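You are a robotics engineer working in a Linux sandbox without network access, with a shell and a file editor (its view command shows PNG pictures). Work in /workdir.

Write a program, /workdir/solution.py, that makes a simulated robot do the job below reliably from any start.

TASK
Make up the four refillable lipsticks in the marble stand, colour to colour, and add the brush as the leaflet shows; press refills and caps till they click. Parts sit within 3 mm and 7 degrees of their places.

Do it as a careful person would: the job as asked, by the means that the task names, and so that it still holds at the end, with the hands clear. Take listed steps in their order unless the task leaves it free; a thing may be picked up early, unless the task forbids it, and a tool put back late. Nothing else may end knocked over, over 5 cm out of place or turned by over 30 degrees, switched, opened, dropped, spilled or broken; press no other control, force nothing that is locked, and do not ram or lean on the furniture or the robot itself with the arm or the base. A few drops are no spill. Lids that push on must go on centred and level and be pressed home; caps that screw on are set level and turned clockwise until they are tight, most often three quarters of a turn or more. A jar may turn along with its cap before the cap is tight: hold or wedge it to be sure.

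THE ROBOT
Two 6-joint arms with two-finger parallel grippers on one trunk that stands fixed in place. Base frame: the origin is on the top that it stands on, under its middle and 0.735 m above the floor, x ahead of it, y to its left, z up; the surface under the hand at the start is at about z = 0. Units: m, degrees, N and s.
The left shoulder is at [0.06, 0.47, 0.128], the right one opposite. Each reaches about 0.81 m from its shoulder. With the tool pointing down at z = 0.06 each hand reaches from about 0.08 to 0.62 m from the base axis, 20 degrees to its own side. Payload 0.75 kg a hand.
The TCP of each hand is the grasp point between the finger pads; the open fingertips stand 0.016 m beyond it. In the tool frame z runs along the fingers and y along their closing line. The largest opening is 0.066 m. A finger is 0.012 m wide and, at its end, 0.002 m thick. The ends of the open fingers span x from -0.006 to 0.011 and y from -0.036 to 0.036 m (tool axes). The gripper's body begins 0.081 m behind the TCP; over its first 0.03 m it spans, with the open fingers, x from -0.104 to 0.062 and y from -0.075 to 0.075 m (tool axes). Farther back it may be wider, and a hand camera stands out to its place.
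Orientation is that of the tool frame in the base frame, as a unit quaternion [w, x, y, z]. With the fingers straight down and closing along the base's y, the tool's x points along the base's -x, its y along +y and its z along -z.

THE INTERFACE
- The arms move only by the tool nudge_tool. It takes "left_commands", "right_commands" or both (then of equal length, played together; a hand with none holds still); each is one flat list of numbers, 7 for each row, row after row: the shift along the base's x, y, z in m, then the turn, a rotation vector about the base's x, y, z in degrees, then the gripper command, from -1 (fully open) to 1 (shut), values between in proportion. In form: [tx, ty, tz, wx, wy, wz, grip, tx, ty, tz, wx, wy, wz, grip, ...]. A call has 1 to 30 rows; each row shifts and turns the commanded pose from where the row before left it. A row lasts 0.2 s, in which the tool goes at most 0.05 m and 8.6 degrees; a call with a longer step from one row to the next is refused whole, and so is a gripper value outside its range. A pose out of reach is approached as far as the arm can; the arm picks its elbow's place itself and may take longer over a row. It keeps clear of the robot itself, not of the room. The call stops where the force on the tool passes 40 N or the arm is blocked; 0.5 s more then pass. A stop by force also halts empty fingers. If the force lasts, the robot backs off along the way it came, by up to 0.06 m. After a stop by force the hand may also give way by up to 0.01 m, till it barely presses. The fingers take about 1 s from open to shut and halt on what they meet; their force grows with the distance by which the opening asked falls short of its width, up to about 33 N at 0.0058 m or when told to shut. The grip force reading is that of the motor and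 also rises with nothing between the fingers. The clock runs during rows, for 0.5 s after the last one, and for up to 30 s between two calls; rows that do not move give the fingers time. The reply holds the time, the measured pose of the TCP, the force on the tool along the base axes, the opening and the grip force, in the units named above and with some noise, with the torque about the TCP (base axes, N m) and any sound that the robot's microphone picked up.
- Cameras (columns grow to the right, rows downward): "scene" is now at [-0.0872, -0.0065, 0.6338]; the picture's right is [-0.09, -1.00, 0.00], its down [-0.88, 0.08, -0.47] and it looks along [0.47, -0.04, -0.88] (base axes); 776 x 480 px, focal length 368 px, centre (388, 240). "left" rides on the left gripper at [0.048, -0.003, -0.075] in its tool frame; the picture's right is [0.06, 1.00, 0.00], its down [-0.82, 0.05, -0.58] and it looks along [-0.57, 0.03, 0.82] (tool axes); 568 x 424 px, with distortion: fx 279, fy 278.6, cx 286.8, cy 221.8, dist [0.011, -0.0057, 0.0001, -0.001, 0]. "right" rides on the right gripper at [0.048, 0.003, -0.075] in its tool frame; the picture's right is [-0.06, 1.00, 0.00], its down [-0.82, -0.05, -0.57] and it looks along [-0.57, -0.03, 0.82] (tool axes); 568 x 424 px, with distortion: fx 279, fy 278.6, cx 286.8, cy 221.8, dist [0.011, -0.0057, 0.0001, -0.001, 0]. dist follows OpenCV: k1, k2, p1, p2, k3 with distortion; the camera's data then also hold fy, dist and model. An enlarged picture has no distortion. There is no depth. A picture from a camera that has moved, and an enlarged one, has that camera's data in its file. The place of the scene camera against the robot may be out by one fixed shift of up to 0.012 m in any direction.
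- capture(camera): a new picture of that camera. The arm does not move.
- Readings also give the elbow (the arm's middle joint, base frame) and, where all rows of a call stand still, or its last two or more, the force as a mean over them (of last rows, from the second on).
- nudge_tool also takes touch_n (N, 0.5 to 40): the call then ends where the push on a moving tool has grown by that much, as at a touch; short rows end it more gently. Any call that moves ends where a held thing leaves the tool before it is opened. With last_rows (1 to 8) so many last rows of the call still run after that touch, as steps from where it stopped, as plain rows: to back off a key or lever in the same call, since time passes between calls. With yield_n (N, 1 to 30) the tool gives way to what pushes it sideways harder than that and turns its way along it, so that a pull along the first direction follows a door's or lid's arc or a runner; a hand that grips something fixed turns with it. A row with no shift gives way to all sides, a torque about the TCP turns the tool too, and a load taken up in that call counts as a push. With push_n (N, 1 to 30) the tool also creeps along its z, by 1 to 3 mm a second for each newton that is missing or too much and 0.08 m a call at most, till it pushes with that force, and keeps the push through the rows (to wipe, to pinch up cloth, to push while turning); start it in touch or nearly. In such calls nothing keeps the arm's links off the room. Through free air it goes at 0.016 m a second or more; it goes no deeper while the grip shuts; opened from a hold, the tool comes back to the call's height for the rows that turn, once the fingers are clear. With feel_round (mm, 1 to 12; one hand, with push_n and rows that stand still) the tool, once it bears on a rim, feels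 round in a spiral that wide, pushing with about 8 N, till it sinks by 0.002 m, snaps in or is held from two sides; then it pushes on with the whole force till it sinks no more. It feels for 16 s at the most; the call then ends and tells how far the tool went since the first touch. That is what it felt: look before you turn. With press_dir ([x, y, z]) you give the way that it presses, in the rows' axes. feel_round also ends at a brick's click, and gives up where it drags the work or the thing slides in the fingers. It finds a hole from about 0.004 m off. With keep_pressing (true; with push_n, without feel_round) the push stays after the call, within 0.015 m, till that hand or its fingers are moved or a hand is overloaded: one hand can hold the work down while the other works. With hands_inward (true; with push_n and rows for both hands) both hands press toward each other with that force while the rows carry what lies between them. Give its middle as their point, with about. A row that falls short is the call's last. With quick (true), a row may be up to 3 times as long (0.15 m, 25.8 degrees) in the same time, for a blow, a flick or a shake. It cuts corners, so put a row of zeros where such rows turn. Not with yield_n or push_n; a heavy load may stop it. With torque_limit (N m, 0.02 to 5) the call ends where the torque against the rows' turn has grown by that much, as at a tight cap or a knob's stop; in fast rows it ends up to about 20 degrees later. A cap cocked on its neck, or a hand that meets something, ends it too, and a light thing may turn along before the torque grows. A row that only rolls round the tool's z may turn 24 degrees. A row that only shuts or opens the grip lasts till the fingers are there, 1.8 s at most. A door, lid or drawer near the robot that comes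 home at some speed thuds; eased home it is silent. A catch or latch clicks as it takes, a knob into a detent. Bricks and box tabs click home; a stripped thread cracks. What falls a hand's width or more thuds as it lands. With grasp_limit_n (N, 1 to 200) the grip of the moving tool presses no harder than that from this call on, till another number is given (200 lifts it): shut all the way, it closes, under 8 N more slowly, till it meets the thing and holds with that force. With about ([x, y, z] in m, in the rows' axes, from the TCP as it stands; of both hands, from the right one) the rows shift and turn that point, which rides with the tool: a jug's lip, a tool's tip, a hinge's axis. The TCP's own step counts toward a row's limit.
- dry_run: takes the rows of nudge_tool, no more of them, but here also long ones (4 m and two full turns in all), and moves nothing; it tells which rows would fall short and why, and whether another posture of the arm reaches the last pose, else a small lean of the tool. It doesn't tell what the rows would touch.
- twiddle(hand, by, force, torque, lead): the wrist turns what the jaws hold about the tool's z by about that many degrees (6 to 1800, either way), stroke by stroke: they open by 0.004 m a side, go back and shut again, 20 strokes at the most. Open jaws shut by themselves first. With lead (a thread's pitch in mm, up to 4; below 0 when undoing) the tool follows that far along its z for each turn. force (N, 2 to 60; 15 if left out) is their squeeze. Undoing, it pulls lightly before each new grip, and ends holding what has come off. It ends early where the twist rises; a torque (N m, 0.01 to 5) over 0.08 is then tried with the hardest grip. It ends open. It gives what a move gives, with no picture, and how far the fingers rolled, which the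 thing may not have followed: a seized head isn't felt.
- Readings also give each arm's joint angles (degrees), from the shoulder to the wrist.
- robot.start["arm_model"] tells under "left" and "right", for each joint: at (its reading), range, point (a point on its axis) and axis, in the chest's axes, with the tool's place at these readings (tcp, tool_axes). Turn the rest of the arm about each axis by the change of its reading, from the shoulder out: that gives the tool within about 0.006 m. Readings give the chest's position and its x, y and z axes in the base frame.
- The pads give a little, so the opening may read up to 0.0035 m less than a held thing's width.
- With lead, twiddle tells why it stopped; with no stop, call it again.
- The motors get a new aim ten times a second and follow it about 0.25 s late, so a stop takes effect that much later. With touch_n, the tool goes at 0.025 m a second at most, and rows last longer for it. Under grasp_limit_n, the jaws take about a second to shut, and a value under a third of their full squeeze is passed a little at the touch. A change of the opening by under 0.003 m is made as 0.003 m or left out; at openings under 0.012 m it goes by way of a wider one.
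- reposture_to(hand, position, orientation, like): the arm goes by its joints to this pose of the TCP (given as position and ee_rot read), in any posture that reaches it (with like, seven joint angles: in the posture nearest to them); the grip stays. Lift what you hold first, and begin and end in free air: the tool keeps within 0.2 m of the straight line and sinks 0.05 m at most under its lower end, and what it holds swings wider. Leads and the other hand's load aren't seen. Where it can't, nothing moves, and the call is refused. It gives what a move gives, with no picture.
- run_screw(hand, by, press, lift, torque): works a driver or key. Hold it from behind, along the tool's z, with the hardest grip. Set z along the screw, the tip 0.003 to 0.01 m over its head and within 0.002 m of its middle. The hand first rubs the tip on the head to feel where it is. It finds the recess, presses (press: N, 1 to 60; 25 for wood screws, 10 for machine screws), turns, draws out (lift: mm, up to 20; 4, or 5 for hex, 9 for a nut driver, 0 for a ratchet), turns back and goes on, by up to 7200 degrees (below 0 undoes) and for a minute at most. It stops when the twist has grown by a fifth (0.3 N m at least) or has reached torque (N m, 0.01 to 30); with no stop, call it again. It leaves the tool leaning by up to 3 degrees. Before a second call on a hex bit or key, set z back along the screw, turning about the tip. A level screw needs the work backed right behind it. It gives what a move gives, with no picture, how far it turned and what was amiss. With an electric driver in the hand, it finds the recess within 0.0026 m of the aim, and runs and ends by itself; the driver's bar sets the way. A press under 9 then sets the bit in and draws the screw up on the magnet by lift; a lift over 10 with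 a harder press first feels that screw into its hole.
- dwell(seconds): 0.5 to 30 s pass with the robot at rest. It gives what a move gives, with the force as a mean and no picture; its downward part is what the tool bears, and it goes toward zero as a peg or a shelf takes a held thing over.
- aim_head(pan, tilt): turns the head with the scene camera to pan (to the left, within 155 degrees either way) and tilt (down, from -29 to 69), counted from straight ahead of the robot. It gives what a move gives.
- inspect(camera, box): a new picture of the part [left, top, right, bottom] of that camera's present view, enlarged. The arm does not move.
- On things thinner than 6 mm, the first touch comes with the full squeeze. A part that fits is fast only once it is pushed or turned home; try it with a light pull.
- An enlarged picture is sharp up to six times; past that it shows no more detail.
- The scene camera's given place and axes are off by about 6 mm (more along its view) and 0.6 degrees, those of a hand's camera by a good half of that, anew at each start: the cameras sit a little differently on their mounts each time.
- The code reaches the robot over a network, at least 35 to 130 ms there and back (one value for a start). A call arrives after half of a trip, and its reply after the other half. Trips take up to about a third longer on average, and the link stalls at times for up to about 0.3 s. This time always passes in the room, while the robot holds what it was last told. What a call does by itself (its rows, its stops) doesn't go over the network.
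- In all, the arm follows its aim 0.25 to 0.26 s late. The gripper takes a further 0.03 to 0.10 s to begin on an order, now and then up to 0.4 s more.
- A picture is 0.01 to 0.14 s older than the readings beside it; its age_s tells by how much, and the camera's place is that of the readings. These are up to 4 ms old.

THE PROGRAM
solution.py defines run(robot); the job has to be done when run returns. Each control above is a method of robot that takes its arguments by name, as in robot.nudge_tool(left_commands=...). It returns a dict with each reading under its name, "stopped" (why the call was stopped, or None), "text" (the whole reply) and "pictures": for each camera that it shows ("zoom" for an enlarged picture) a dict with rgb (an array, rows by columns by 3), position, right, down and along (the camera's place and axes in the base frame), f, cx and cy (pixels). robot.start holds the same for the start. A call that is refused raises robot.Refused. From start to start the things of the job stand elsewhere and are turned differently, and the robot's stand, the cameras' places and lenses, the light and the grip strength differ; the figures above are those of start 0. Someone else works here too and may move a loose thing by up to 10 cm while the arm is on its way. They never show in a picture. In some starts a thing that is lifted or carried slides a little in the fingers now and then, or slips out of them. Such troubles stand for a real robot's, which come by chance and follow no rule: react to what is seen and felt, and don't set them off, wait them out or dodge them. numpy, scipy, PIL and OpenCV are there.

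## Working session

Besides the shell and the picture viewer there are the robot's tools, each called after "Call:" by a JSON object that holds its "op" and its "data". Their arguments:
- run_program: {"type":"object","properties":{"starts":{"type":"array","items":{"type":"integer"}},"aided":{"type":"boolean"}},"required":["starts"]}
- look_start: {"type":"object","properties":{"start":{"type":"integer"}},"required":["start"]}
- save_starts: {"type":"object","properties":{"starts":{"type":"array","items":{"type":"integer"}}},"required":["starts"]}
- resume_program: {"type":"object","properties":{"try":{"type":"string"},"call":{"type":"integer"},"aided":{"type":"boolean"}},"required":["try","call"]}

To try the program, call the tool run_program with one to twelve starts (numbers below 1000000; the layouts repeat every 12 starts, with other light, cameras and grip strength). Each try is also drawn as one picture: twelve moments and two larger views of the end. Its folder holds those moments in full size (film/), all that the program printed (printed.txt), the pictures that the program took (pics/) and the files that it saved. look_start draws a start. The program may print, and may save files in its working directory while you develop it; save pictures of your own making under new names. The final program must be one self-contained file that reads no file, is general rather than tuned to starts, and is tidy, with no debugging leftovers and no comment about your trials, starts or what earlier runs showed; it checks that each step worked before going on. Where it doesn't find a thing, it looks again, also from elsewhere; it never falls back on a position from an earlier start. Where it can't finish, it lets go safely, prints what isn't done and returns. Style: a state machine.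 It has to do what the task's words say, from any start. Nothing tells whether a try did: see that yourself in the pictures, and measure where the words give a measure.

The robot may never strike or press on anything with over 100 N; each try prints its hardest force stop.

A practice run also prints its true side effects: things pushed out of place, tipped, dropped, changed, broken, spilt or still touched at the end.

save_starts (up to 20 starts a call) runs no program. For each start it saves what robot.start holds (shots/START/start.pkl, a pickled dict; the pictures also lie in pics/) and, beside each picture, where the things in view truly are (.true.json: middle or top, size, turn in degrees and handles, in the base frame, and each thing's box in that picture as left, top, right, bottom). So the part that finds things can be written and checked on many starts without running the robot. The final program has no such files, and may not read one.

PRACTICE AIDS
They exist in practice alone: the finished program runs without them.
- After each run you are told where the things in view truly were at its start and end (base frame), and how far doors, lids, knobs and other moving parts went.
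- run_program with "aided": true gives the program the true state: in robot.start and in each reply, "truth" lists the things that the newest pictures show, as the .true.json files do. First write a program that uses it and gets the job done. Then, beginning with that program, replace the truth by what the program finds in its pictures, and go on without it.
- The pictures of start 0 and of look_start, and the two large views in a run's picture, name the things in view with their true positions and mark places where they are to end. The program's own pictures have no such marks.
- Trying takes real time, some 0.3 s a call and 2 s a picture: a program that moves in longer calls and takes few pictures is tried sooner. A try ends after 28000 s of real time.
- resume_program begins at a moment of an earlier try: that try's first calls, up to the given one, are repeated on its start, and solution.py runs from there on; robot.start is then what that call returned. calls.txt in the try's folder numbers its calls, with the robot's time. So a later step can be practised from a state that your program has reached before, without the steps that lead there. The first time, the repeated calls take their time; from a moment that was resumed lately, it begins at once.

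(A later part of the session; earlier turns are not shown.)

```bash
cd /workdir; cat src/geom.py src/shapes.py
```

```text
import copy
import itertools
from collections import namedtuple

import cv2
import numpy as np
from scipy.linalg import block_diag
from scipy.ndimage import gaussian_filter1d, maximum_filter
from scipy.spatial.transform import Rotation

MM = 0.001
DEG = np.pi / 180
X, Y, Z = np.eye(3)


# ---------------------------------------------------------------- geometry

def unit(v):
    v = np.asarray(v, float)
    return v / np.maximum(np.linalg.norm(v, axis=-1, keepdims=True), 1e-12)


def norm(v):
    return float(np.linalg.norm(v))


def rot(vector):
    return Rotation.from_rotvec(vector).as_matrix()


def rotvec(R):
    return Rotation.from_matrix(R).as_rotvec()


def angle(a, b):
    return float(np.arccos(np.clip(unit(a) @ unit(b), -1, 1)))


def swing(a, b):
    """The least rotation that takes direction a to direction b."""
    axis = np.cross(a, b)
    if norm(axis) < 1e-9:
        axis = np.cross(a, X if abs(unit(a)[0]) < 0.9 else Y)
    return rot(unit(axis) * angle(a, b))


def pose(R, p):
    T = np.eye(4)
    T[:3, :3], T[:3, 3] = R, p
    return T


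def shift(p):
    return pose(np.eye(3), p)


def spun(degrees):
    return pose(rot(Z * degrees * DEG), 0)


def levelled(T):
    """The same pose of a round part, turned about its axis till its y lies level."""
    return pose(rot(Z * heading(T[:3, 2])) @ rot(Y * angle(T[:3, 2], Z)), T[:3, 3])


def inv(T):
    return pose(T[:3, :3].T, -T[:3, :3].T @ T[:3, 3])


def apply(T, points):
    return np.asarray(points) @ T[:3, :3].T + T[:3, 3]


def nudged(T, step, pivot):
    """T shifted by step[:3] and turned by step[3:] about the pivot."""
    R = rot(step[3:])
    return pose(R, pivot + step[:3] - R @ pivot) @ T


def twist(goal, now):
    """Shift and rotation vector that take pose now to pose goal."""
    return np.r_[goal[:3, 3] - now[:3, 3], rotvec(goal[:3, :3] @ now[:3, :3].T)]


def cheapest(options):
    return min(options, key=lambda option: option[0])


def likeliest(options):
    return max(options, key=lambda option: option[0])


def heading(v):
    return float(np.arctan2(v[1], v[0]))


def wrap(a):
    return (a + np.pi) % (2 * np.pi) - np.pi


# ---------------------------------------------------------------- what the things look like

COLOURS = ("ruby", "coral", "petal", "plum")
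GOLD, BLACK, HAIR, NOTHING, OWN, SHEEN = range(4, 10)         # materials; 0 to 3 are the colours
TINTS = unit([(160, 35, 45), (200, 95, 55), (195, 105, 155), (75, 30, 75), (170, 145, 70), (1, 1, 1),
              (160, 115, 70), (1, 1, 1)])


class Edges:
    """Points on edges with their tangents, and what changes across each: the tint, and the brightness,
    either in a known sense (light) or in any sense (contrast)."""

    def __init__(self, points, tangents, tint=(0, 0, 0), light=0, contrast=0):
        count = len(points)
        self.table = np.c_[points, np.broadcast_to(tangents, (count, 3)), np.broadcast_to(tint, (count, 3)),
                           np.broadcast_to(light, count), np.broadcast_to(contrast, count)]

    @staticmethod
    def join(pieces):
        return np.vstack([piece.table for piece in pieces])


class Turned:
    """A round part. Its outline is given as (radius, height, material of the next stretch), in mm from its foot;
    edges above the height 'exact' are not the same all round and are left out."""

    def __init__(self, outline, colour=None, exact=np.inf):
        table = np.array(outline, float)
        self.r, self.z, self.exact = table[:, 0] * MM, table[:, 1] * MM, exact * MM
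        self.material = np.array([colour if m == OWN else m for m in table[:-1, 2]] + [NOTHING], int)
        self.shown = sorted(set(self.material) - {HAIR, NOTHING})
        self.radius, self.length = self.r.max(), self.z.max()
        self.inward = np.r_[np.diff(self.z) < 0, False]
        self.glossy = (self.material <= GOLD) & (self.r > 11 * MM)
        self.lacquered = self.glossy & (self.material < GOLD)
        self.middle = self.length / 2 * Z
        self.box = np.array(list(itertools.product(*[(-self.radius, self.radius)] * 2, (0, self.length))))
        self.hull = np.array([(r * np.cos(a), r * np.sin(a), z) for r, z in zip(self.r, self.z)
                              for a in np.arange(12) * np.pi / 6])

    def cast(self, eye, rays):
        """Where each ray from the eye meets the part (all in the part's frame): the depth, the outline's stretch
        (-1 for none) and how squarely the ray falls on it."""
        d = rays.reshape(-1, 1, 3)
        r0, z0, dr, dz = self.r[:-1], self.z[:-1], np.diff(self.r), np.diff(self.z)
        dz = np.where(np.abs(dz) < 2e-6, 2e-6, dz)
        slope = dr / dz
        at_eye, rate = r0 + slope * (eye[2] - z0), slope * d[..., 2]
        a = d[..., 0] ** 2 + d[..., 1] ** 2 - rate ** 2
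        b = d[..., 0] * eye[0] + d[..., 1] * eye[1] - rate * at_eye
        root = b * b - a * (eye[0] ** 2 + eye[1] ** 2 - at_eye ** 2)
        depth = np.full(a.shape, np.inf)
        for sign in (-1, 1):
            t = (-b + sign * np.sqrt(np.maximum(root, 0))) / np.where(a == 0, 1e-12, a)
            along = (eye[2] + t * d[..., 2] - z0) / dz
            depth = np.where((root >= 0) & (t > 0) & (along >= 0) & (along <= 1), np.minimum(t, depth), depth)
        first, depth, d = depth.argmin(1), depth.min(1), d[:, 0]
        out = unit(eye[:2] + np.minimum(depth, 1e3)[:, None] * d[:, :2])
        square = np.abs((unit(np.c_[out * dz[first, None], -dr[first]]) * unit(d)).sum(1))
        return [v.reshape(rays.shape[:-1]) for v in (depth, np.where(np.isfinite(depth), first, -1), square)]

    def paint(self, eye, rays):
        """The material that each ray sees. Lacquer seen at a glancing angle shows a sheen instead of its colour."""
        _, stretch, square = self.cast(eye, rays)
        return np.where(self.lacquered[stretch] & (square < 0.5), SHEEN, self.material[stretch])

    def lines(self, eye):
        """Points and tangents on the part's circles and on its flanks as seen from the eye."""
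        facing, reach = heading(eye), np.hypot(eye[0], eye[1])
        turn = facing + np.arange(48) * np.pi / 24
        out, side = np.c_[np.cos(turn), np.sin(turn), 0 * turn], np.c_[-np.sin(turn), np.cos(turn), 0 * turn]
        points = [(r * out + z * Z)[::1 if r > 4.9 * MM else 2] for r, z in zip(self.r, self.z) if r > MM]
        tangents = [side[::48 // len(circle)] for circle in points]
        for r0, r1, z0, z1 in zip(self.r, self.r[1:], self.z, self.z[1:]):
            if z1 - z0 > 2.5 * MM:
                slope = (r1 - r0) / (z1 - z0)
                spread = np.arccos(np.clip((r0 + slope * (eye[2] - z0)) / max(reach, 1e-6), -1, 1))
                share = np.linspace(0, 1, int((z1 - z0) / (1.8 * MM)) + 3)[1:-1, None]
                for a in (facing - spread, facing + spread):
                    out = np.array([np.cos(a), np.sin(a), 0])
                    run = (r1 - r0) * out + (z1 - z0) * Z
                    points.append(r0 * out + z0 * Z + share * run)
                    tangents.append(np.tile(unit(run), (len(share), 1)))
        return np.vstack(points), np.vstack(tangents)

    def edges(self, eye):
        points, tangents = self.lines(eye)
        rays = points - eye
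        across = unit(np.cross(rays, tangents)) * 0.04 * MM
        depth, stretch, square = self.cast(eye, np.array([rays - across, rays + across]))
        (a, b), sheen = self.material[stretch], self.glossy[stretch] & (square < 0.5)
        crease = (a == b) & (np.abs(square[0] - square[1]) > 0.25) & (sheen[0] != sheen[1])
        mirrored = (self.inward[stretch] & (self.material[stretch] == GOLD) & (square < 0.4)).any(0)
        unhidden = depth.max(0) > 1 - 0.4 * MM / np.linalg.norm(rays, axis=1)
        a, b = np.where(crease & sheen, NOTHING, [a, b])
        outline, dark = (a == NOTHING) | (b == NOTHING), (a == BLACK) * 1.0 - (b == BLACK)
        tint = unit(TINTS[b] - TINTS[a]) * np.where(outline, 0.5, 0.8)[:, None]
        table = Edges(points, tangents, tint, dark, np.where(outline, 0.6, 0.3) * (dark == 0)).table
        self.seen = (a != b) & unhidden & ~mirrored & (points[:, 2] <= self.exact)  #DEV
        return table[(a != b) & unhidden & ~mirrored & (points[:, 2] <= self.exact)]


class Stand:
    """The top of the marble stand: x runs from the ruby socket to the brush's hole, z is up."""

    height, half_size = 26 * MM, np.array([125, 35]) * MM
    sockets = np.array([(-96, 6, 0), (-46, 6, 0), (4, 6, 0), (54, 6, 0), (100, 6, 0)]) * MM
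    labels = sockets[:4] + np.array([0.1, -30.55, 0.1]) * MM
    label_half, label_round = np.array([18.5, 6.65]) * MM, 4.4 * MM
    bores, chamfer, bevel = np.array([12.45] * 4 + [5.45]) * MM, 1.4 * MM, 0.8 * MM
    shown, middle = [0, 1, 2, 3], labels.mean(0)
    box = np.array(list(itertools.product((-120, 78), (-36, -13), (0,)))) * MM

    def paint(self, eye, rays):
        depth = -eye[2] / np.minimum(rays[..., 2], -1e-6)
        spot = eye[:2] + depth[..., None] * rays[..., :2]
        material = np.full(depth.shape, NOTHING)
        for colour, label in enumerate(self.labels):
            beyond = np.maximum(np.abs(spot - label[:2]) - self.label_half + self.label_round, 0)
            material[np.linalg.norm(beyond, axis=-1) < self.label_round] = colour
        return material

    def edges(self, eye):
        pieces = []
        (a, b), r = self.label_half - self.label_round, self.label_round
        along = np.linspace(-a, a, 12)[:, None] * X - (b + r) * Y
        turn = np.array([-65, -40, -15, 0, 0, 15, 40, 65]) * DEG
        corner = np.c_[a + r * np.cos(turn), np.repeat([-b, b], 4) + r * np.sin(turn), 0 * turn]
        for label, tint in zip(self.labels, TINTS):
            for k in (1, -1):
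                pieces.append(Edges(label + k * along, -k * X, -unit(TINTS[NOTHING] - tint), -0.3))
                pieces.append(Edges(label + k * corner, k * np.c_[np.sin(turn), -np.cos(turn), 0 * turn],
                                    -unit(TINTS[NOTHING] - tint), -0.3))
        turn = np.arange(24) * np.pi / 12
        out, side = np.c_[np.cos(turn), np.sin(turn), 0 * turn], np.c_[-np.sin(turn), np.cos(turn), 0 * turn]
        for socket, bore in zip(self.sockets, self.bores):
            pieces.append(Edges(socket + (bore + self.chamfer) * out, side, light=1))
            pieces.append(Edges(socket + bore * out - self.chamfer * Z, side, light=1))
        wood = unit(TINTS[GOLD] - TINTS[NOTHING])
        for k in (1, -1):
            for normal, run, (reach, half) in ((Y, -X, self.half_size[::-1]), (X, Y, self.half_size)):
                if k * normal @ eye < reach:
                    spots = np.arange(4 * MM - half, half - 3 * MM, 4 * MM)[:, None] * run + k * reach * normal
                    pieces.append(Edges(spots - self.bevel * Z, k * run, wood, -0.5))
        return Edges.join(pieces)


class Fingers:
    """The outlines of the two fingertips in the tool's frame, at a given opening."""

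    middle = np.array([3.5, 0, 16]) * MM

    def __init__(self, gap):
        self.gap = gap
        finger = [(x, y + gap / 2 / MM, 16 - s) for s in (0, 8, 16, 26, 40, 60)
                  for x in (-1.5 - 0.36 * s, 3.5 - 0.08 * s, 8.5 + 0.192 * s) for y in (0.1 * s, 1.6 + 0.46 * s)]
        self.wedges = [np.array(finger) * [MM, k * MM, MM] for k in (1, -1)]
        self.hulls = [np.vstack([wedge, np.array([(x, k * (60 + gap / 2 / MM), -44) for x in (-23, 20)]) * MM])
                      for wedge, k in zip(self.wedges, (1, -1))]

    def edges(self, eye=None):
        front, back = np.array([8.5, -0.1, 16]) * MM, np.array([-1.5, -0.1, 16]) * MM
        outer, inner = np.array([0.192, 0.46, -1]), np.array([-0.36, 0.101, -1])
        share = np.linspace(0.05, 1, 16)[:, None]
        points = np.vstack([front + 1.63 * MM * Y + 26 * MM * share * outer,
                            front + share[1:-1] * (back - front), back + 36 * MM * share * inner])
        tangents = np.repeat([-unit(outer), -X, unit(inner)], (16, 14, 16), axis=0)
        return Edges.join(Edges((points + self.gap / 2 * Y) * [1, k, 1], k * tangents * [1, k, 1], light=1)
                          for k in (1, -1))


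OUTLINES = {
    "case": [(0, 0, OWN), (11.5, 0, OWN), (11.9, 0.4, OWN), (11.9, 26.4, GOLD), (11.85, 29.5, GOLD), (11.4, 30, GOLD),
             (10.5, 30, GOLD), (9, 28.4, OWN), (8.8, 28, OWN), (8.8, 14, OWN), (0, 14, OWN)],
    "refill": [(0, 0, OWN), (7.3, 0, OWN), (8.5, 1.2, OWN), (8.5, 15.4, GOLD), (8.5, 40.6, GOLD), (7.55, 42.4, OWN),
               (6.4, 42.4, OWN), (6.4, 49, OWN), (3, 55, OWN), (0, 56, OWN)],
    "cap": [(0, 44, OWN), (9, 44, OWN), (9, 1.4, GOLD), (10.5, 0, GOLD), (11.6, 0, GOLD), (12, 0.4, GOLD),
            (12, 3.9, OWN), (12, 46.1, OWN), (11.1, 47, OWN), (7.55, 47.2, GOLD), (6.25, 47.2, OWN), (0, 47.2, OWN)],
    "brush": [(0, 0, BLACK), (3.8, 0, BLACK), (5, 1.2, BLACK), (5, 87.7, GOLD), (4.8, 87.7, GOLD), (3.85, 110, GOLD),
              (2.3, 110, HAIR), (2.75, 116, HAIR), (0.7, 126, HAIR), (0, 126, HAIR)],
}
STAND = Stand()


def shape_of(kind, colour):
    return Turned(OUTLINES[kind], colour, exact={"refill": 42.5, "brush": 110}.get(kind, np.inf))
```

```bash
cd /workdir; cat src/vision.py src/find.py
```

```text
# ---------------------------------------------------------------- pictures

def ramp(x, middle, width):
    return np.clip((x - middle) / width + 0.5, 0, 1)


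def band(x, low, high, width):
    return ramp(x, low, width) * ramp(-x, -high, width)


def tint_of(rgb):
    return 300 * rgb / (np.linalg.norm(rgb, axis=-1, keepdims=True) + 30)


def likeness(table, change, tint):
    """How much changes of colour and of tint (point, place, channel) look like each point's expected edge."""
    return (np.einsum("nmc,nc->nm", tint, table[:, 6:9]) + table[:, 9:10] * change.sum(2) / np.sqrt(3)
            + table[:, 10:11] * np.linalg.norm(change, axis=2))


class View:
    """One picture with its lens. Poses handed to it are in the camera's frame."""

    def __init__(self, picture, white=(1, 1, 1)):
        self.rgb = picture["rgb"]
        self.size = np.array(self.rgb.shape[1::-1])
        self.image = cv2.GaussianBlur(self.rgb / np.float32(white), (0, 0), 0.7)
        self.hidden = np.zeros(self.rgb.shape[:2], np.uint8)
        self.ground = shift(10 * Z) @ pose(rot(np.pi * X), 0)      # edges under this frame's x-y plane are ignored
        self.f, self.centre = picture["f"], np.array([picture["cx"], picture["cy"]]) - 0.5
        axes = np.array([picture[k] for k in ("right", "down", "along")]).T
        self.given = pose(Rotation.from_matrix(axes).as_matrix(), picture["position"])
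        hue, vivid, value = cv2.split(cv2.cvtColor(self.image / 255, cv2.COLOR_RGB2HSV))
        hue = (hue + 180) % 360 - 180
        lit = ramp(vivid * value, 0.02, 0.02)
        self.maps = [band(hue, -12, 6, 6) * ramp(vivid, 0.48, 0.16) * lit,
                     band(hue, 6, 28, 6) * ramp(vivid, 0.4, 0.12) * lit,
                     band(hue, -40, -11, 6) * band(vivid, 0.15, 0.75, 0.1) * lit,
                     band(hue, -95, -40, 8) * ramp(vivid, 0.22, 0.14) * lit * ramp(-value, -0.65, 0.2),
                     band(hue, 34, 62, 6) * ramp(vivid, 0.3, 0.12) * lit,
                     ramp(-value, -0.24, 0.1)]

    def project(self, points):
        points = np.asarray(points)
        return points[..., :2] / np.maximum(points[..., 2:], 5 * MM) * self.f + self.centre

    def rays(self, pixels):
        flat = (np.asarray(pixels, float) - self.centre) / self.f
        return np.concatenate([flat, np.ones_like(flat[..., :1])], -1)

    def holds(self, pixels, margin=4):
        return ((pixels > margin) & (pixels < self.size - 1 - margin)).all(-1)

    def normals(self, points, tangents):
        pixels = self.project(points)
        run = unit(self.project(points + 1e-5 * tangents) - pixels)
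        return pixels, run[:, ::-1] * [-1, 1]

    def find_edges(self, pixels, normals, table, reach):
        """Offsets along the normals, and strengths, of the three edges near each point that are most like its own."""
        steps = np.arange(-reach - 3, reach + 3.01, 0.5)
        line = pixels[:, None] + steps[:, None] * normals[:, None]
        aside = normals[:, None, ::-1] * [-1.3, 1.3]
        profile = sum(cv2.remap(self.image, np.float32(line + k * aside), None, cv2.INTER_LINEAR,
                                borderMode=cv2.BORDER_REPLICATE) for k in (-1, 0, 1)) / 3
        change, tint = (2 * gaussian_filter1d(p, 1.4, axis=1, order=1) for p in (profile, tint_of(profile)))
        strength, slope = gaussian_filter1d(likeness(table, change, tint), 1, axis=1)[:, 1:-1], np.linalg.norm(change, axis=2)
        before, here, after = slope[:, :-2], slope[:, 1:-1], slope[:, 2:]
        peaks = strength * ((here > before) & (here >= after) & (strength > 1) & (np.abs(steps[1:-1]) <= reach))
        best = np.argsort(-peaks, axis=1)[:, :3]
        before, here, after, peaks = (np.take_along_axis(a, best, 1) for a in (before, here, after, peaks))
        return steps[1:-1][best] + 0.25 * (before - after) / np.minimum(before - 2 * here + after, -1e-3), peaks

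    def paint(self, shape, T, pixels):
        back = inv(T)
        return shape.paint(back[:3, 3], self.rays(pixels) @ back[:3, :3].T)

    def match(self, shape, T, radius):
        """Slide the shape's colours over the picture by up to radius (m). Returns their best overlap and that pose."""
        middle = apply(T, shape.middle)
        if middle[2] < 20 * MM:
            return 0.0, T
        per_mm = self.f * MM / middle[2]
        step = max(1, round(0.9 * per_mm))
        rim, reach = int(np.ceil(2.5 * per_mm / step)), int(np.ceil(radius / MM * per_mm / step))
        corners, cells = self.project(apply(T, shape.box)) / step, self.size // step
        low = np.maximum(corners.min(0).astype(int) - rim, -reach)
        high = np.minimum(corners.max(0).astype(int) + rim + 2, cells + reach)
        if (high - low).min() < 3:
            return 0.0, T
        grid = np.stack(np.meshgrid(*map(np.arange, low, high)), -1)
        painted = self.paint(shape, T, (grid + 0.5) * step - 0.5)
        around = cv2.dilate(np.float32(painted != NOTHING), np.ones((2 * rim + 1, 2 * rim + 1))) * (painted != SHEEN)
        start, stop = np.clip(low - reach, 0, cells), np.clip(high + reach, 0, cells)
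        if (stop - start).min() < 1:
            return 0.0, T
        pad = list(zip(start - low + reach, high + reach - stop))[::-1]
        overlap, total, weights = 0, 1e-3, [np.float32(painted == m) for m in shape.shown]
        for material, wanted in zip(shape.shown, weights):
            cut = self.maps[material][start[1] * step:stop[1] * step, start[0] * step:stop[0] * step]
            seen = np.pad(cv2.resize(cut, tuple(stop - start), interpolation=cv2.INTER_AREA), pad)
            share = 1 / np.sqrt(wanted.sum() + 0.05 * around.sum() + 1)
            overlap += 2 * share * cv2.matchTemplate(seen, wanted, cv2.TM_CCORR)
            total += share * (cv2.matchTemplate(seen, around, cv2.TM_CCORR) + wanted.sum())
        _, score, _, best = cv2.minMaxLoc(overlap / total)
        return score, shift(np.r_[(np.array(best) - reach) * step * middle[2] / self.f, 0]) @ T

    def purity(self, shape, T):
        """How much of the colour seen where the shape should be coloured is the right one."""
        corners = self.project(apply(T, shape.box))
        low, high = np.clip([corners.min(0), corners.max(0)], 0, self.size - 1).astype(int)
        columns, rows = (v.ravel() for v in np.meshgrid(*(np.arange(a, b + 1, 3) for a, b in zip(low, high))))
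        painted = self.paint(shape, T, np.c_[columns, rows])
        seen = np.array([layer[rows, columns] for layer in self.maps[:GOLD]]) * (painted < GOLD)
        return float(((seen * (painted == np.arange(GOLD)[:, None])).sum() + 2) / (seen.sum() + 2))

    def hide(self, bodies):
        """From now on ignore edges behind these convex bodies, each given by its points."""
        self.hidden = np.zeros_like(self.hidden)
        for points in bodies:
            if points[:, 2].max() > 10 * MM:
                hull = cv2.convexHull(np.int32(np.clip(self.project(points), -5000, 5000)))
                cv2.fillConvexPoly(self.hidden, hull, 1)
                cv2.polylines(self.hidden, [hull], True, 1, 7)

    def shows(self, points):
        pixels = self.project(points)
        columns, rows = np.clip(pixels, 0, self.size - 1).astype(int).T
        return (self.holds(pixels) & (points[:, 2] > 20 * MM) & (self.hidden[rows, columns] == 0)
                & ((points - self.ground[:3, 3]) @ self.ground[:3, 2] > 0))

    def erase(self, points, materials, margin):
        """Take these materials out of the picture within a margin (m) of a convex body, given by its points."""
        if points[:, 2].min() > 10 * MM:
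            hull = cv2.convexHull(np.int32(np.clip(self.project(points), -5000, 5000)))
            for material in materials:
                cv2.fillConvexPoly(self.maps[material], hull, 0)
                cv2.polylines(self.maps[material], [hull], True, 0, int(2 * margin * self.f / points[:, 2].mean()) + 1)

    def search(self, shape, guesses, radius):
        """The best match over several guesses at the pose."""
        _, T = likeliest(self.match(shape, T, radius) for T in guesses)
        return self.match(shape, T, min(radius, 5 * MM))

    def snap(self, shape, T, across, along):
        """Try all shifts up to these distances across and along the line of sight; the three that fit the edges best."""
        table, middle = shape.edges(inv(T)[:3, 3]), apply(T, shape.middle)
        table = table[self.shows(apply(T, table[:, :3]))]
        points = apply(T, table[:, :3])
        if len(points) < 20 or middle[2] < 20 * MM:
            return [T]
        normals = self.normals(points, table[:, 3:6] @ T[:3, :3].T)[1][:, None]
        cell = max(0.6 * MM, 1.2 * middle[2] / self.f)
        blur = 0.6 * cell * self.f / middle[2]
        grid = np.array(np.meshgrid(*(np.arange(-round(r / d), round(r / d) + 1) * d for r, d in
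                                      ((across, cell), (across, cell), (along, 4 * cell))), indexing="ij"))
        shifts = grid.reshape(3, -1).T @ np.array([X, Y, unit(middle)])
        pixels, image = self.project(points[:, None] + shifts), cv2.GaussianBlur(self.image, (0, 0), blur)
        a, b = ([cv2.remap(layer, np.float32(pixels + k * blur * normals), None, cv2.INTER_LINEAR,
                           borderMode=cv2.BORDER_REPLICATE) for layer in (image, tint_of(image))] for k in (-1, 1))
        strength = likeness(table, b[0] - a[0], b[1] - a[1])
        score = (strength / (np.abs(strength) + 25)).sum(0).reshape(grid.shape[1:])
        peaks = (score * (score == maximum_filter(score, 3))).ravel()
        return [shift(shifts[k]) @ T for k in np.argsort(-peaks)[:3]]

    def locate(self, shape, T, across, along, trust, prior=None):
        """The shape's exact pose near T, and the share of its edges that are seen there."""
        scale, prior = self.f * MM / max(apply(T, shape.middle)[2], 30 * MM), T if prior is None else prior
        reaches = np.array([1.2, 0.8, 0.5, 0.25]) * scale + 2
        return max((self.fit(shape, start, reaches, trust, prior)
                    for start in self.snap(shape, T, across, along)), key=lambda found: found[1])

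    def fit(self, shape, T, reaches, trust, prior=None):
        """Draw the shape's edges onto those of the picture, looking less far (reaches, pixels) in each round.

        trust (6 x 6) holds the pose to the prior, as a shift of the shape's middle and a turn about it. Dark flanks
        that run along the line of sight mirror their background and look thinner; that is a seventh unknown.
        Returns the pose and the share of edges that fit."""
        prior, share, trust = T if prior is None else prior, 0.0, block_diag(trust, 1)
        for reach in reaches:
            table = shape.edges(inv(T)[:3, 3])
            points, pivot = apply(T, table[:, :3]), apply(T, shape.middle)
            use = self.shows(points)
            if use.sum() < 20:
                return T, 0.0
            table, points, tangents = table[use], points[use], table[use, 3:6] @ T[:3, :3].T
            pixels, normals = self.normals(points, tangents)
            offsets, strength = self.find_edges(pixels, normals, table, reach)
            pull = np.c_[normals, -(normals * (pixels - self.centre)).sum(1) / self.f] * self.f / points[:, 2:]
            end_on = (unit(points) * tangents).sum(1) ** 2
            J, length = np.c_[pull, np.cross(points - pivot, pull), table[:, 9] * end_on ** 4], np.sqrt(1.01 - end_on)
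            merit = strength / (strength + 5) * np.sqrt(strength / (strength.max(1, keepdims=True) + 1e-6))
            drift = np.r_[pivot - apply(prior, shape.middle), twist(T, prior)[3:], 0]
            step = np.zeros(7)
            for spread in np.geomspace(0.6 * reach, max(0.55, 0.15 * reach), 7):
                likely = merit * np.exp(-0.5 * ((offsets - (J @ step)[:, None]) / spread) ** 2)
                likely /= likely.sum(1, keepdims=True) + 0.15
                weighted = J.T * length * 0.25 / spread ** 2
                step = np.linalg.solve(weighted * likely.sum(1) @ J + trust,
                                       weighted @ (likely * offsets).sum(1) - trust @ drift)
            T, share = nudged(T, step[:6], pivot), float(np.average(likely.sum(1) > 0.4, weights=length))
            self.trace = pixels + normals * (J @ step)[:, None], likely.sum(1)  #DEV
        return T, share


def trust(position, turn, frame=np.eye(3)):
    """Weights for a pose known to within these shifts (mm) and turns (degrees) along the frame's axes."""
    weights = np.zeros((6, 6))
    weights[:3, :3] = frame / (np.ones(3) * position * MM) ** 2 @ frame.T
    weights[3:, 3:] = frame / (np.ones(3) * turn * DEG) ** 2 @ frame.T
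    return weights


def find_fingers(view, tool, gap):
    """The tool's pose in its camera's frame, from the fingertips in the picture."""
    fingers = Fingers(gap)
    table = fingers.edges()
    bright = cv2.GaussianBlur(np.log(view.image.mean(2) + 15), (0, 0), 2)
    shifts = np.array(list(itertools.product(np.arange(-12, 12.1, 0.8), np.arange(-12, 12.1, 0.8),
                                             np.arange(-14, 14.1, 2)))) * MM
    points = apply(tool, table[::2, :3])
    normals = view.normals(points, table[::2, 3:6] @ tool[:3, :3].T)[1]
    pixels = np.float32(view.project(points + shifts[:, None]))
    outside, inside = (cv2.remap(bright, pixels + np.float32(k * normals), None, cv2.INTER_LINEAR,
                                 borderMode=cv2.BORDER_REPLICATE) for k in (4, -4))
    start = shift(shifts[np.clip(outside - inside, -0.6, 0.6).sum(1).argmax()]) @ tool
    return view.fit(fingers, start, (7, 4, 2.5), trust(10, 0.3), prior=tool)


def find_held(view, shape, tool, before):
    """A part between the fingers, which may have slid or swung from its pose before: how well it fits, and its pose."""
    closing, pads, weights = tool[:3, 1], apply(tool, 8 * MM * Z), trust([5, 1, 5], [1, 3, 1], tool[:3, :3])
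    reaches = np.array([1.2, 0.8, 0.5, 0.25]) * view.f * MM / norm(pads) + 2

    def fitted(T):
        for _ in range(4):
            start, (T, share) = T, view.locate(shape, T, 3 * MM, 6 * MM, weights)
            if norm(twist(T, start)[:3]) < 0.7 * MM:
                break
        swung = [nudged(T, np.r_[0, 0, 0, turn * MM / shape.length * closing], apply(T, 0.75 * shape.length * Z))
                 for turn in (-8, -4, 4, 8)]
        return likeliest([(share, T)] + [view.fit(shape, start, reaches, weights)[::-1] for start in swung])

    best = fitted(before)
    if best[0] < 0.8:
        starts = [nudged(before, np.r_[-slide * before[:3, 2], turn * DEG * closing], pads)
                  for slide in np.arange(-10, 21, 10) * MM for turn in range(-40, 41, 8)]
        starts.sort(key=lambda start: -view.match(shape, start, 3 * MM)[0])
        best = likeliest([best] + [(share - 0.05, T) for share, T in map(fitted, starts[:4])])
    return best


def find_stand(view, T, radius, tilt=5):
    """The stand near pose T, whose tilt is good to so many degrees: by its edges or, if they don't fit within a
    centimetre, by its labels within the radius. Returns its pose and how well it fits, from 0 to 1."""
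    middle, weights = apply(T, STAND.middle), trust(30, [tilt, tilt, 5], T[:3, :3])
    reaches = np.array([2.5, 1.5, 0.8, 0.3, 0]) * view.f * MM / max(middle[2], 80 * MM) + 2

    def fitted(start):
        found, share = view.fit(STAND, start, reaches, weights)
        return found, share * view.purity(STAND, found)

    best = max(map(fitted, [T] + view.snap(STAND, T, 8 * MM, 6 * MM)), key=lambda found: found[1])
    if best[1] < 0.6:
        guesses = [nudged(T, np.r_[depth * radius * unit(middle), spin * DEG * T[:3, 2]], middle)
                   for spin in (-7, -3.5, 0, 3.5, 7) for depth in (-0.5, -0.25, 0, 0.25, 0.5)]
        best = max(best, fitted(view.search(STAND, guesses, radius)[1]), key=lambda found: found[1])
    return best


# ---------------------------------------------------------------- finding things on the table

def stitch(tiles):
    """One picture from enlarged parts of the same view."""
    spots = np.array([[tiles[0][key] - tile[key] for key in ("cx", "cy")] for tile in tiles])
    width, height = (spots.max(0) + tiles[0]["rgb"].shape[1::-1]).astype(int) - 1
    rgb = np.zeros((height, width, 3), np.uint8)
    for tile, spot in zip(tiles, spots):
        cv2.warpAffine(tile["rgb"], np.c_[np.eye(2), spot], (width, height), rgb, borderMode=cv2.BORDER_TRANSPARENT)
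    return dict(tiles[0], rgb=rgb)


def at_height(camera, point, height):
    """Where the line of sight through the point meets this height."""
    eye = camera[:3, 3]
    return eye + (point - eye) * (height - eye[2]) / min(point[2] - eye[2], -1e-3)


def blobs(view, camera, material, height, least):
    """Places at this height behind the patches of a material that cover the least area (square mm), largest first."""
    mask = cv2.morphologyEx(np.uint8(view.maps[material] > 0.5), cv2.MORPH_CLOSE, np.ones((5, 5), np.uint8))
    _, _, stats, middles = cv2.connectedComponentsWithStats(mask)
    found = []
    for area, pixel in zip(stats[1:, cv2.CC_STAT_AREA], middles[1:]):
        place = at_height(camera, apply(camera, view.rays(pixel)), height)
        size = area * (apply(inv(camera), place)[2] / view.f / MM) ** 2
        if least < size < 3000 and on_table(place):
            found.append((size, place))
    return [place for _, place in sorted(found, key=lambda blob: -blob[0])]


def on_table(place):
    return -0.13 < place[0] < 0.55 and abs(place[1]) < 0.5


def spot_stand(view, camera):
    """The stand anywhere in the picture, from pairs of its labels: its pose, or None."""
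    spots = [blobs(view, camera, colour, STAND.height, 100) for colour in range(4)]
    guesses = []
    for i, j in itertools.combinations(range(4), 2):
        for a, b in itertools.product(spots[i], spots[j]):
            if abs(norm(b - a) / norm(STAND.labels[j] - STAND.labels[i]) - 1) < 0.12:
                R = rot(Z * heading(b - a))
                guesses.append(inv(camera) @ pose(R, a - R @ STAND.labels[i]))
    if not guesses:
        return None
    T, share = find_stand(view, view.search(STAND, guesses, 5 * MM)[1], 10 * MM)
    return camera @ T if share > 0.35 else None


def marble_white(view, T):
    """The colour that the camera gives to white, from the stand's top (T: its pose in the camera's frame)."""
    spots = np.array(list(itertools.product(np.arange(-120, 121, 4), np.arange(-14, 32, 4), (0,)))) * MM
    pixels = view.project(apply(T, spots))
    columns, rows = pixels[view.holds(pixels)].astype(int).T
    colours = view.rgb[rows, columns].astype(float)
    colours = colours[colours.min(1) >= np.percentile(colours.min(1), 60)]
    return np.median(colours / (colours.mean(1, keepdims=True) + 1e-6), axis=0)


def spot_easel(view, camera):
    """The foot of the leaflet's board, a white strip with bare table before it and at its ends; x runs backward."""
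    cell = 4 * MM
    plan = np.stack(np.meshgrid(np.arange(0.1, 0.6, cell), np.arange(-0.55, 0.55, cell), 0), -1)[:, :, 0]
    blue = cv2.remap(cv2.GaussianBlur(view.image[..., 2] / (view.image.sum(2) + 1), (0, 0), 2),
                     np.float32(view.project(apply(inv(camera), plan))), None, cv2.INTER_LINEAR)
    white = ramp(blue, 0.32, 0.012)
    offsets = np.stack(np.meshgrid(*[np.arange(-64, 65) * cell] * 2), -1)
    best = (0.3, None)
    for turn in np.arange(-40, 41, 2) * DEG:
        back, side = (offsets @ rot(Z * turn)[:2, :2]).transpose(2, 0, 1)
        strip, before = np.abs(back - 0.01) < 0.01, np.abs(back + 0.01) < 0.01
        zones = [(strip & piece, before & piece) for piece in (np.abs(side - s) < 0.07 for s in (-0.14, 0, 0.14))]
        zones += [(strip & (np.abs(side - s * 0.19) < 0.02), strip & (np.abs(side - s * 0.23) < 0.02)) for s in (1, -1)]
        contrasts = [cv2.filter2D(white, -1, np.float32(a / a.sum() - b / b.sum())) for a, b in zones]
        _, score, _, (i, j) = cv2.minMaxLoc((np.min(contrasts, 0) + np.mean(contrasts, 0)) / 2)
        best = likeliest([best, (score, pose(rot(Z * turn), plan[j, i]))])
    return best[1]


def resting(shape, or_standing):
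    """Poses of a part that lies over the origin along x, either way up, and if wanted that of it standing there."""
    turns = [rot(Y * k * np.pi / 2) for k in (1, -1)]
    return [pose(R, shape.radius * Z - R @ shape.middle) for R in turns] + [np.eye(4)] * or_standing


def attitudes(shape):
    """The ways in which a part can rest on the table, as poses with its middle over the origin."""
    steps = 12 if shape.length < 0.1 else 36
    turns = [rot(Z * turn) @ rot(Y * np.pi / 2) for turn in np.arange(steps) * 2 * np.pi / steps]
    turns += [np.eye(3), rot(X * np.pi)] if shape.length < 0.1 else []
    return [pose(R, (shape.radius if abs(R[2, 2]) < 0.5 else shape.length / 2) * Z - R @ shape.middle) for R in turns]


def quality(view, shape, T, share):
    return float(np.sqrt(share * view.match(shape, T, MM)[0] * view.purity(shape, T)))


def refine(view, camera, shape, P, rise, turn):
    """Fit a resting part near pose P, whose height and heading are good to rise (mm) and turn (degrees).
    Returns how well it fits, from 0 to 1, and its pose."""
    back = inv(camera)
    weights = trust([10, 10, rise], [1.5, 1.5, turn], back[:3, :3])
    T, share = view.locate(shape, back @ P, 3 * MM, 2 * rise * MM, weights)
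    return quality(view, shape, T, share), camera @ T


def laid(camera, shape, place, floor, ways):
    """Poses of a part that rests at the floor's height in each of these ways, in the line of sight through a place."""
    heights = [floor + apply(A, shape.middle)[2] for A in ways]
    return [shift(at_height(camera, place, height) + (floor - height) * Z) @ A for A, height in zip(ways, heights)]


def sight(view, camera, shape, guesses, radius, rise):
    """The likeliest pose within the radius of one of the guesses, whose heights are good to rise (mm), and its fit."""
    matches, weights = [], np.array([10.0, 10.0, rise]) ** -2
    for P in guesses:
        score, T = view.match(shape, inv(camera) @ P, radius)
        middle = apply(camera @ T, shape.middle)
        ray = middle - camera[:3, 3]
        slide = (apply(P, shape.middle) - middle) @ (weights * ray) / (ray @ (weights * ray))
        matches.append((score + 0.05 * (P[2, 2] > 0.5), shift(slide * ray) @ camera @ T))
    matches.sort(key=lambda match: -match[0])
    return likeliest(refine(view, camera, shape, P, rise, 12) if score > 0.3 else (0, P) for score, P in matches[:3])


def discern(view, camera, shape, place):
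    """The part near a place, however it lies or leans: how well it fits, from 0 to 1, and its pose."""
    back, guesses = inv(camera), []
    outward = unit(place - camera[:3, 3])
    tilts, step = ((0, 20, 40, 65, 90, 120, 180), 20) if shape.length < 0.1 else ((0, 30, 60, 76, 90, 104), 10)
    for tilt in tilts:
        for turn in range(0, 360, 360 if tilt % 180 == 0 else step * (1 + (tilt < 45))):
            R = rot(Z * turn * DEG) @ rot(Y * tilt * DEG)
            guesses.append(view.match(shape, back @ pose(R, place - R @ shape.middle), 20 * MM))
    guesses.sort(key=lambda guess: -guess[0])
    best = (0, None)
    for _, T in guesses[:8]:
        _, T = view.search(shape, [back @ shift(depth * MM * outward) @ camera @ T for depth in (-14, -7, 0, 7, 14)], 5 * MM)
        for _ in range(2):
            T, share = view.locate(shape, T, 3 * MM, 8 * MM, trust(10, 8))
        best = likeliest([best, (quality(view, shape, T, share), camera @ T)])
    return best


def spots_of(view, camera, material, least=20):
    """Places, at least 20 mm apart, where the material shows."""
    places = []
    for place in blobs(view, camera, material, 20 * MM, least):
        if all(norm(place - other) > 20 * MM for other in places):
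            places.append(place)
    return places
```

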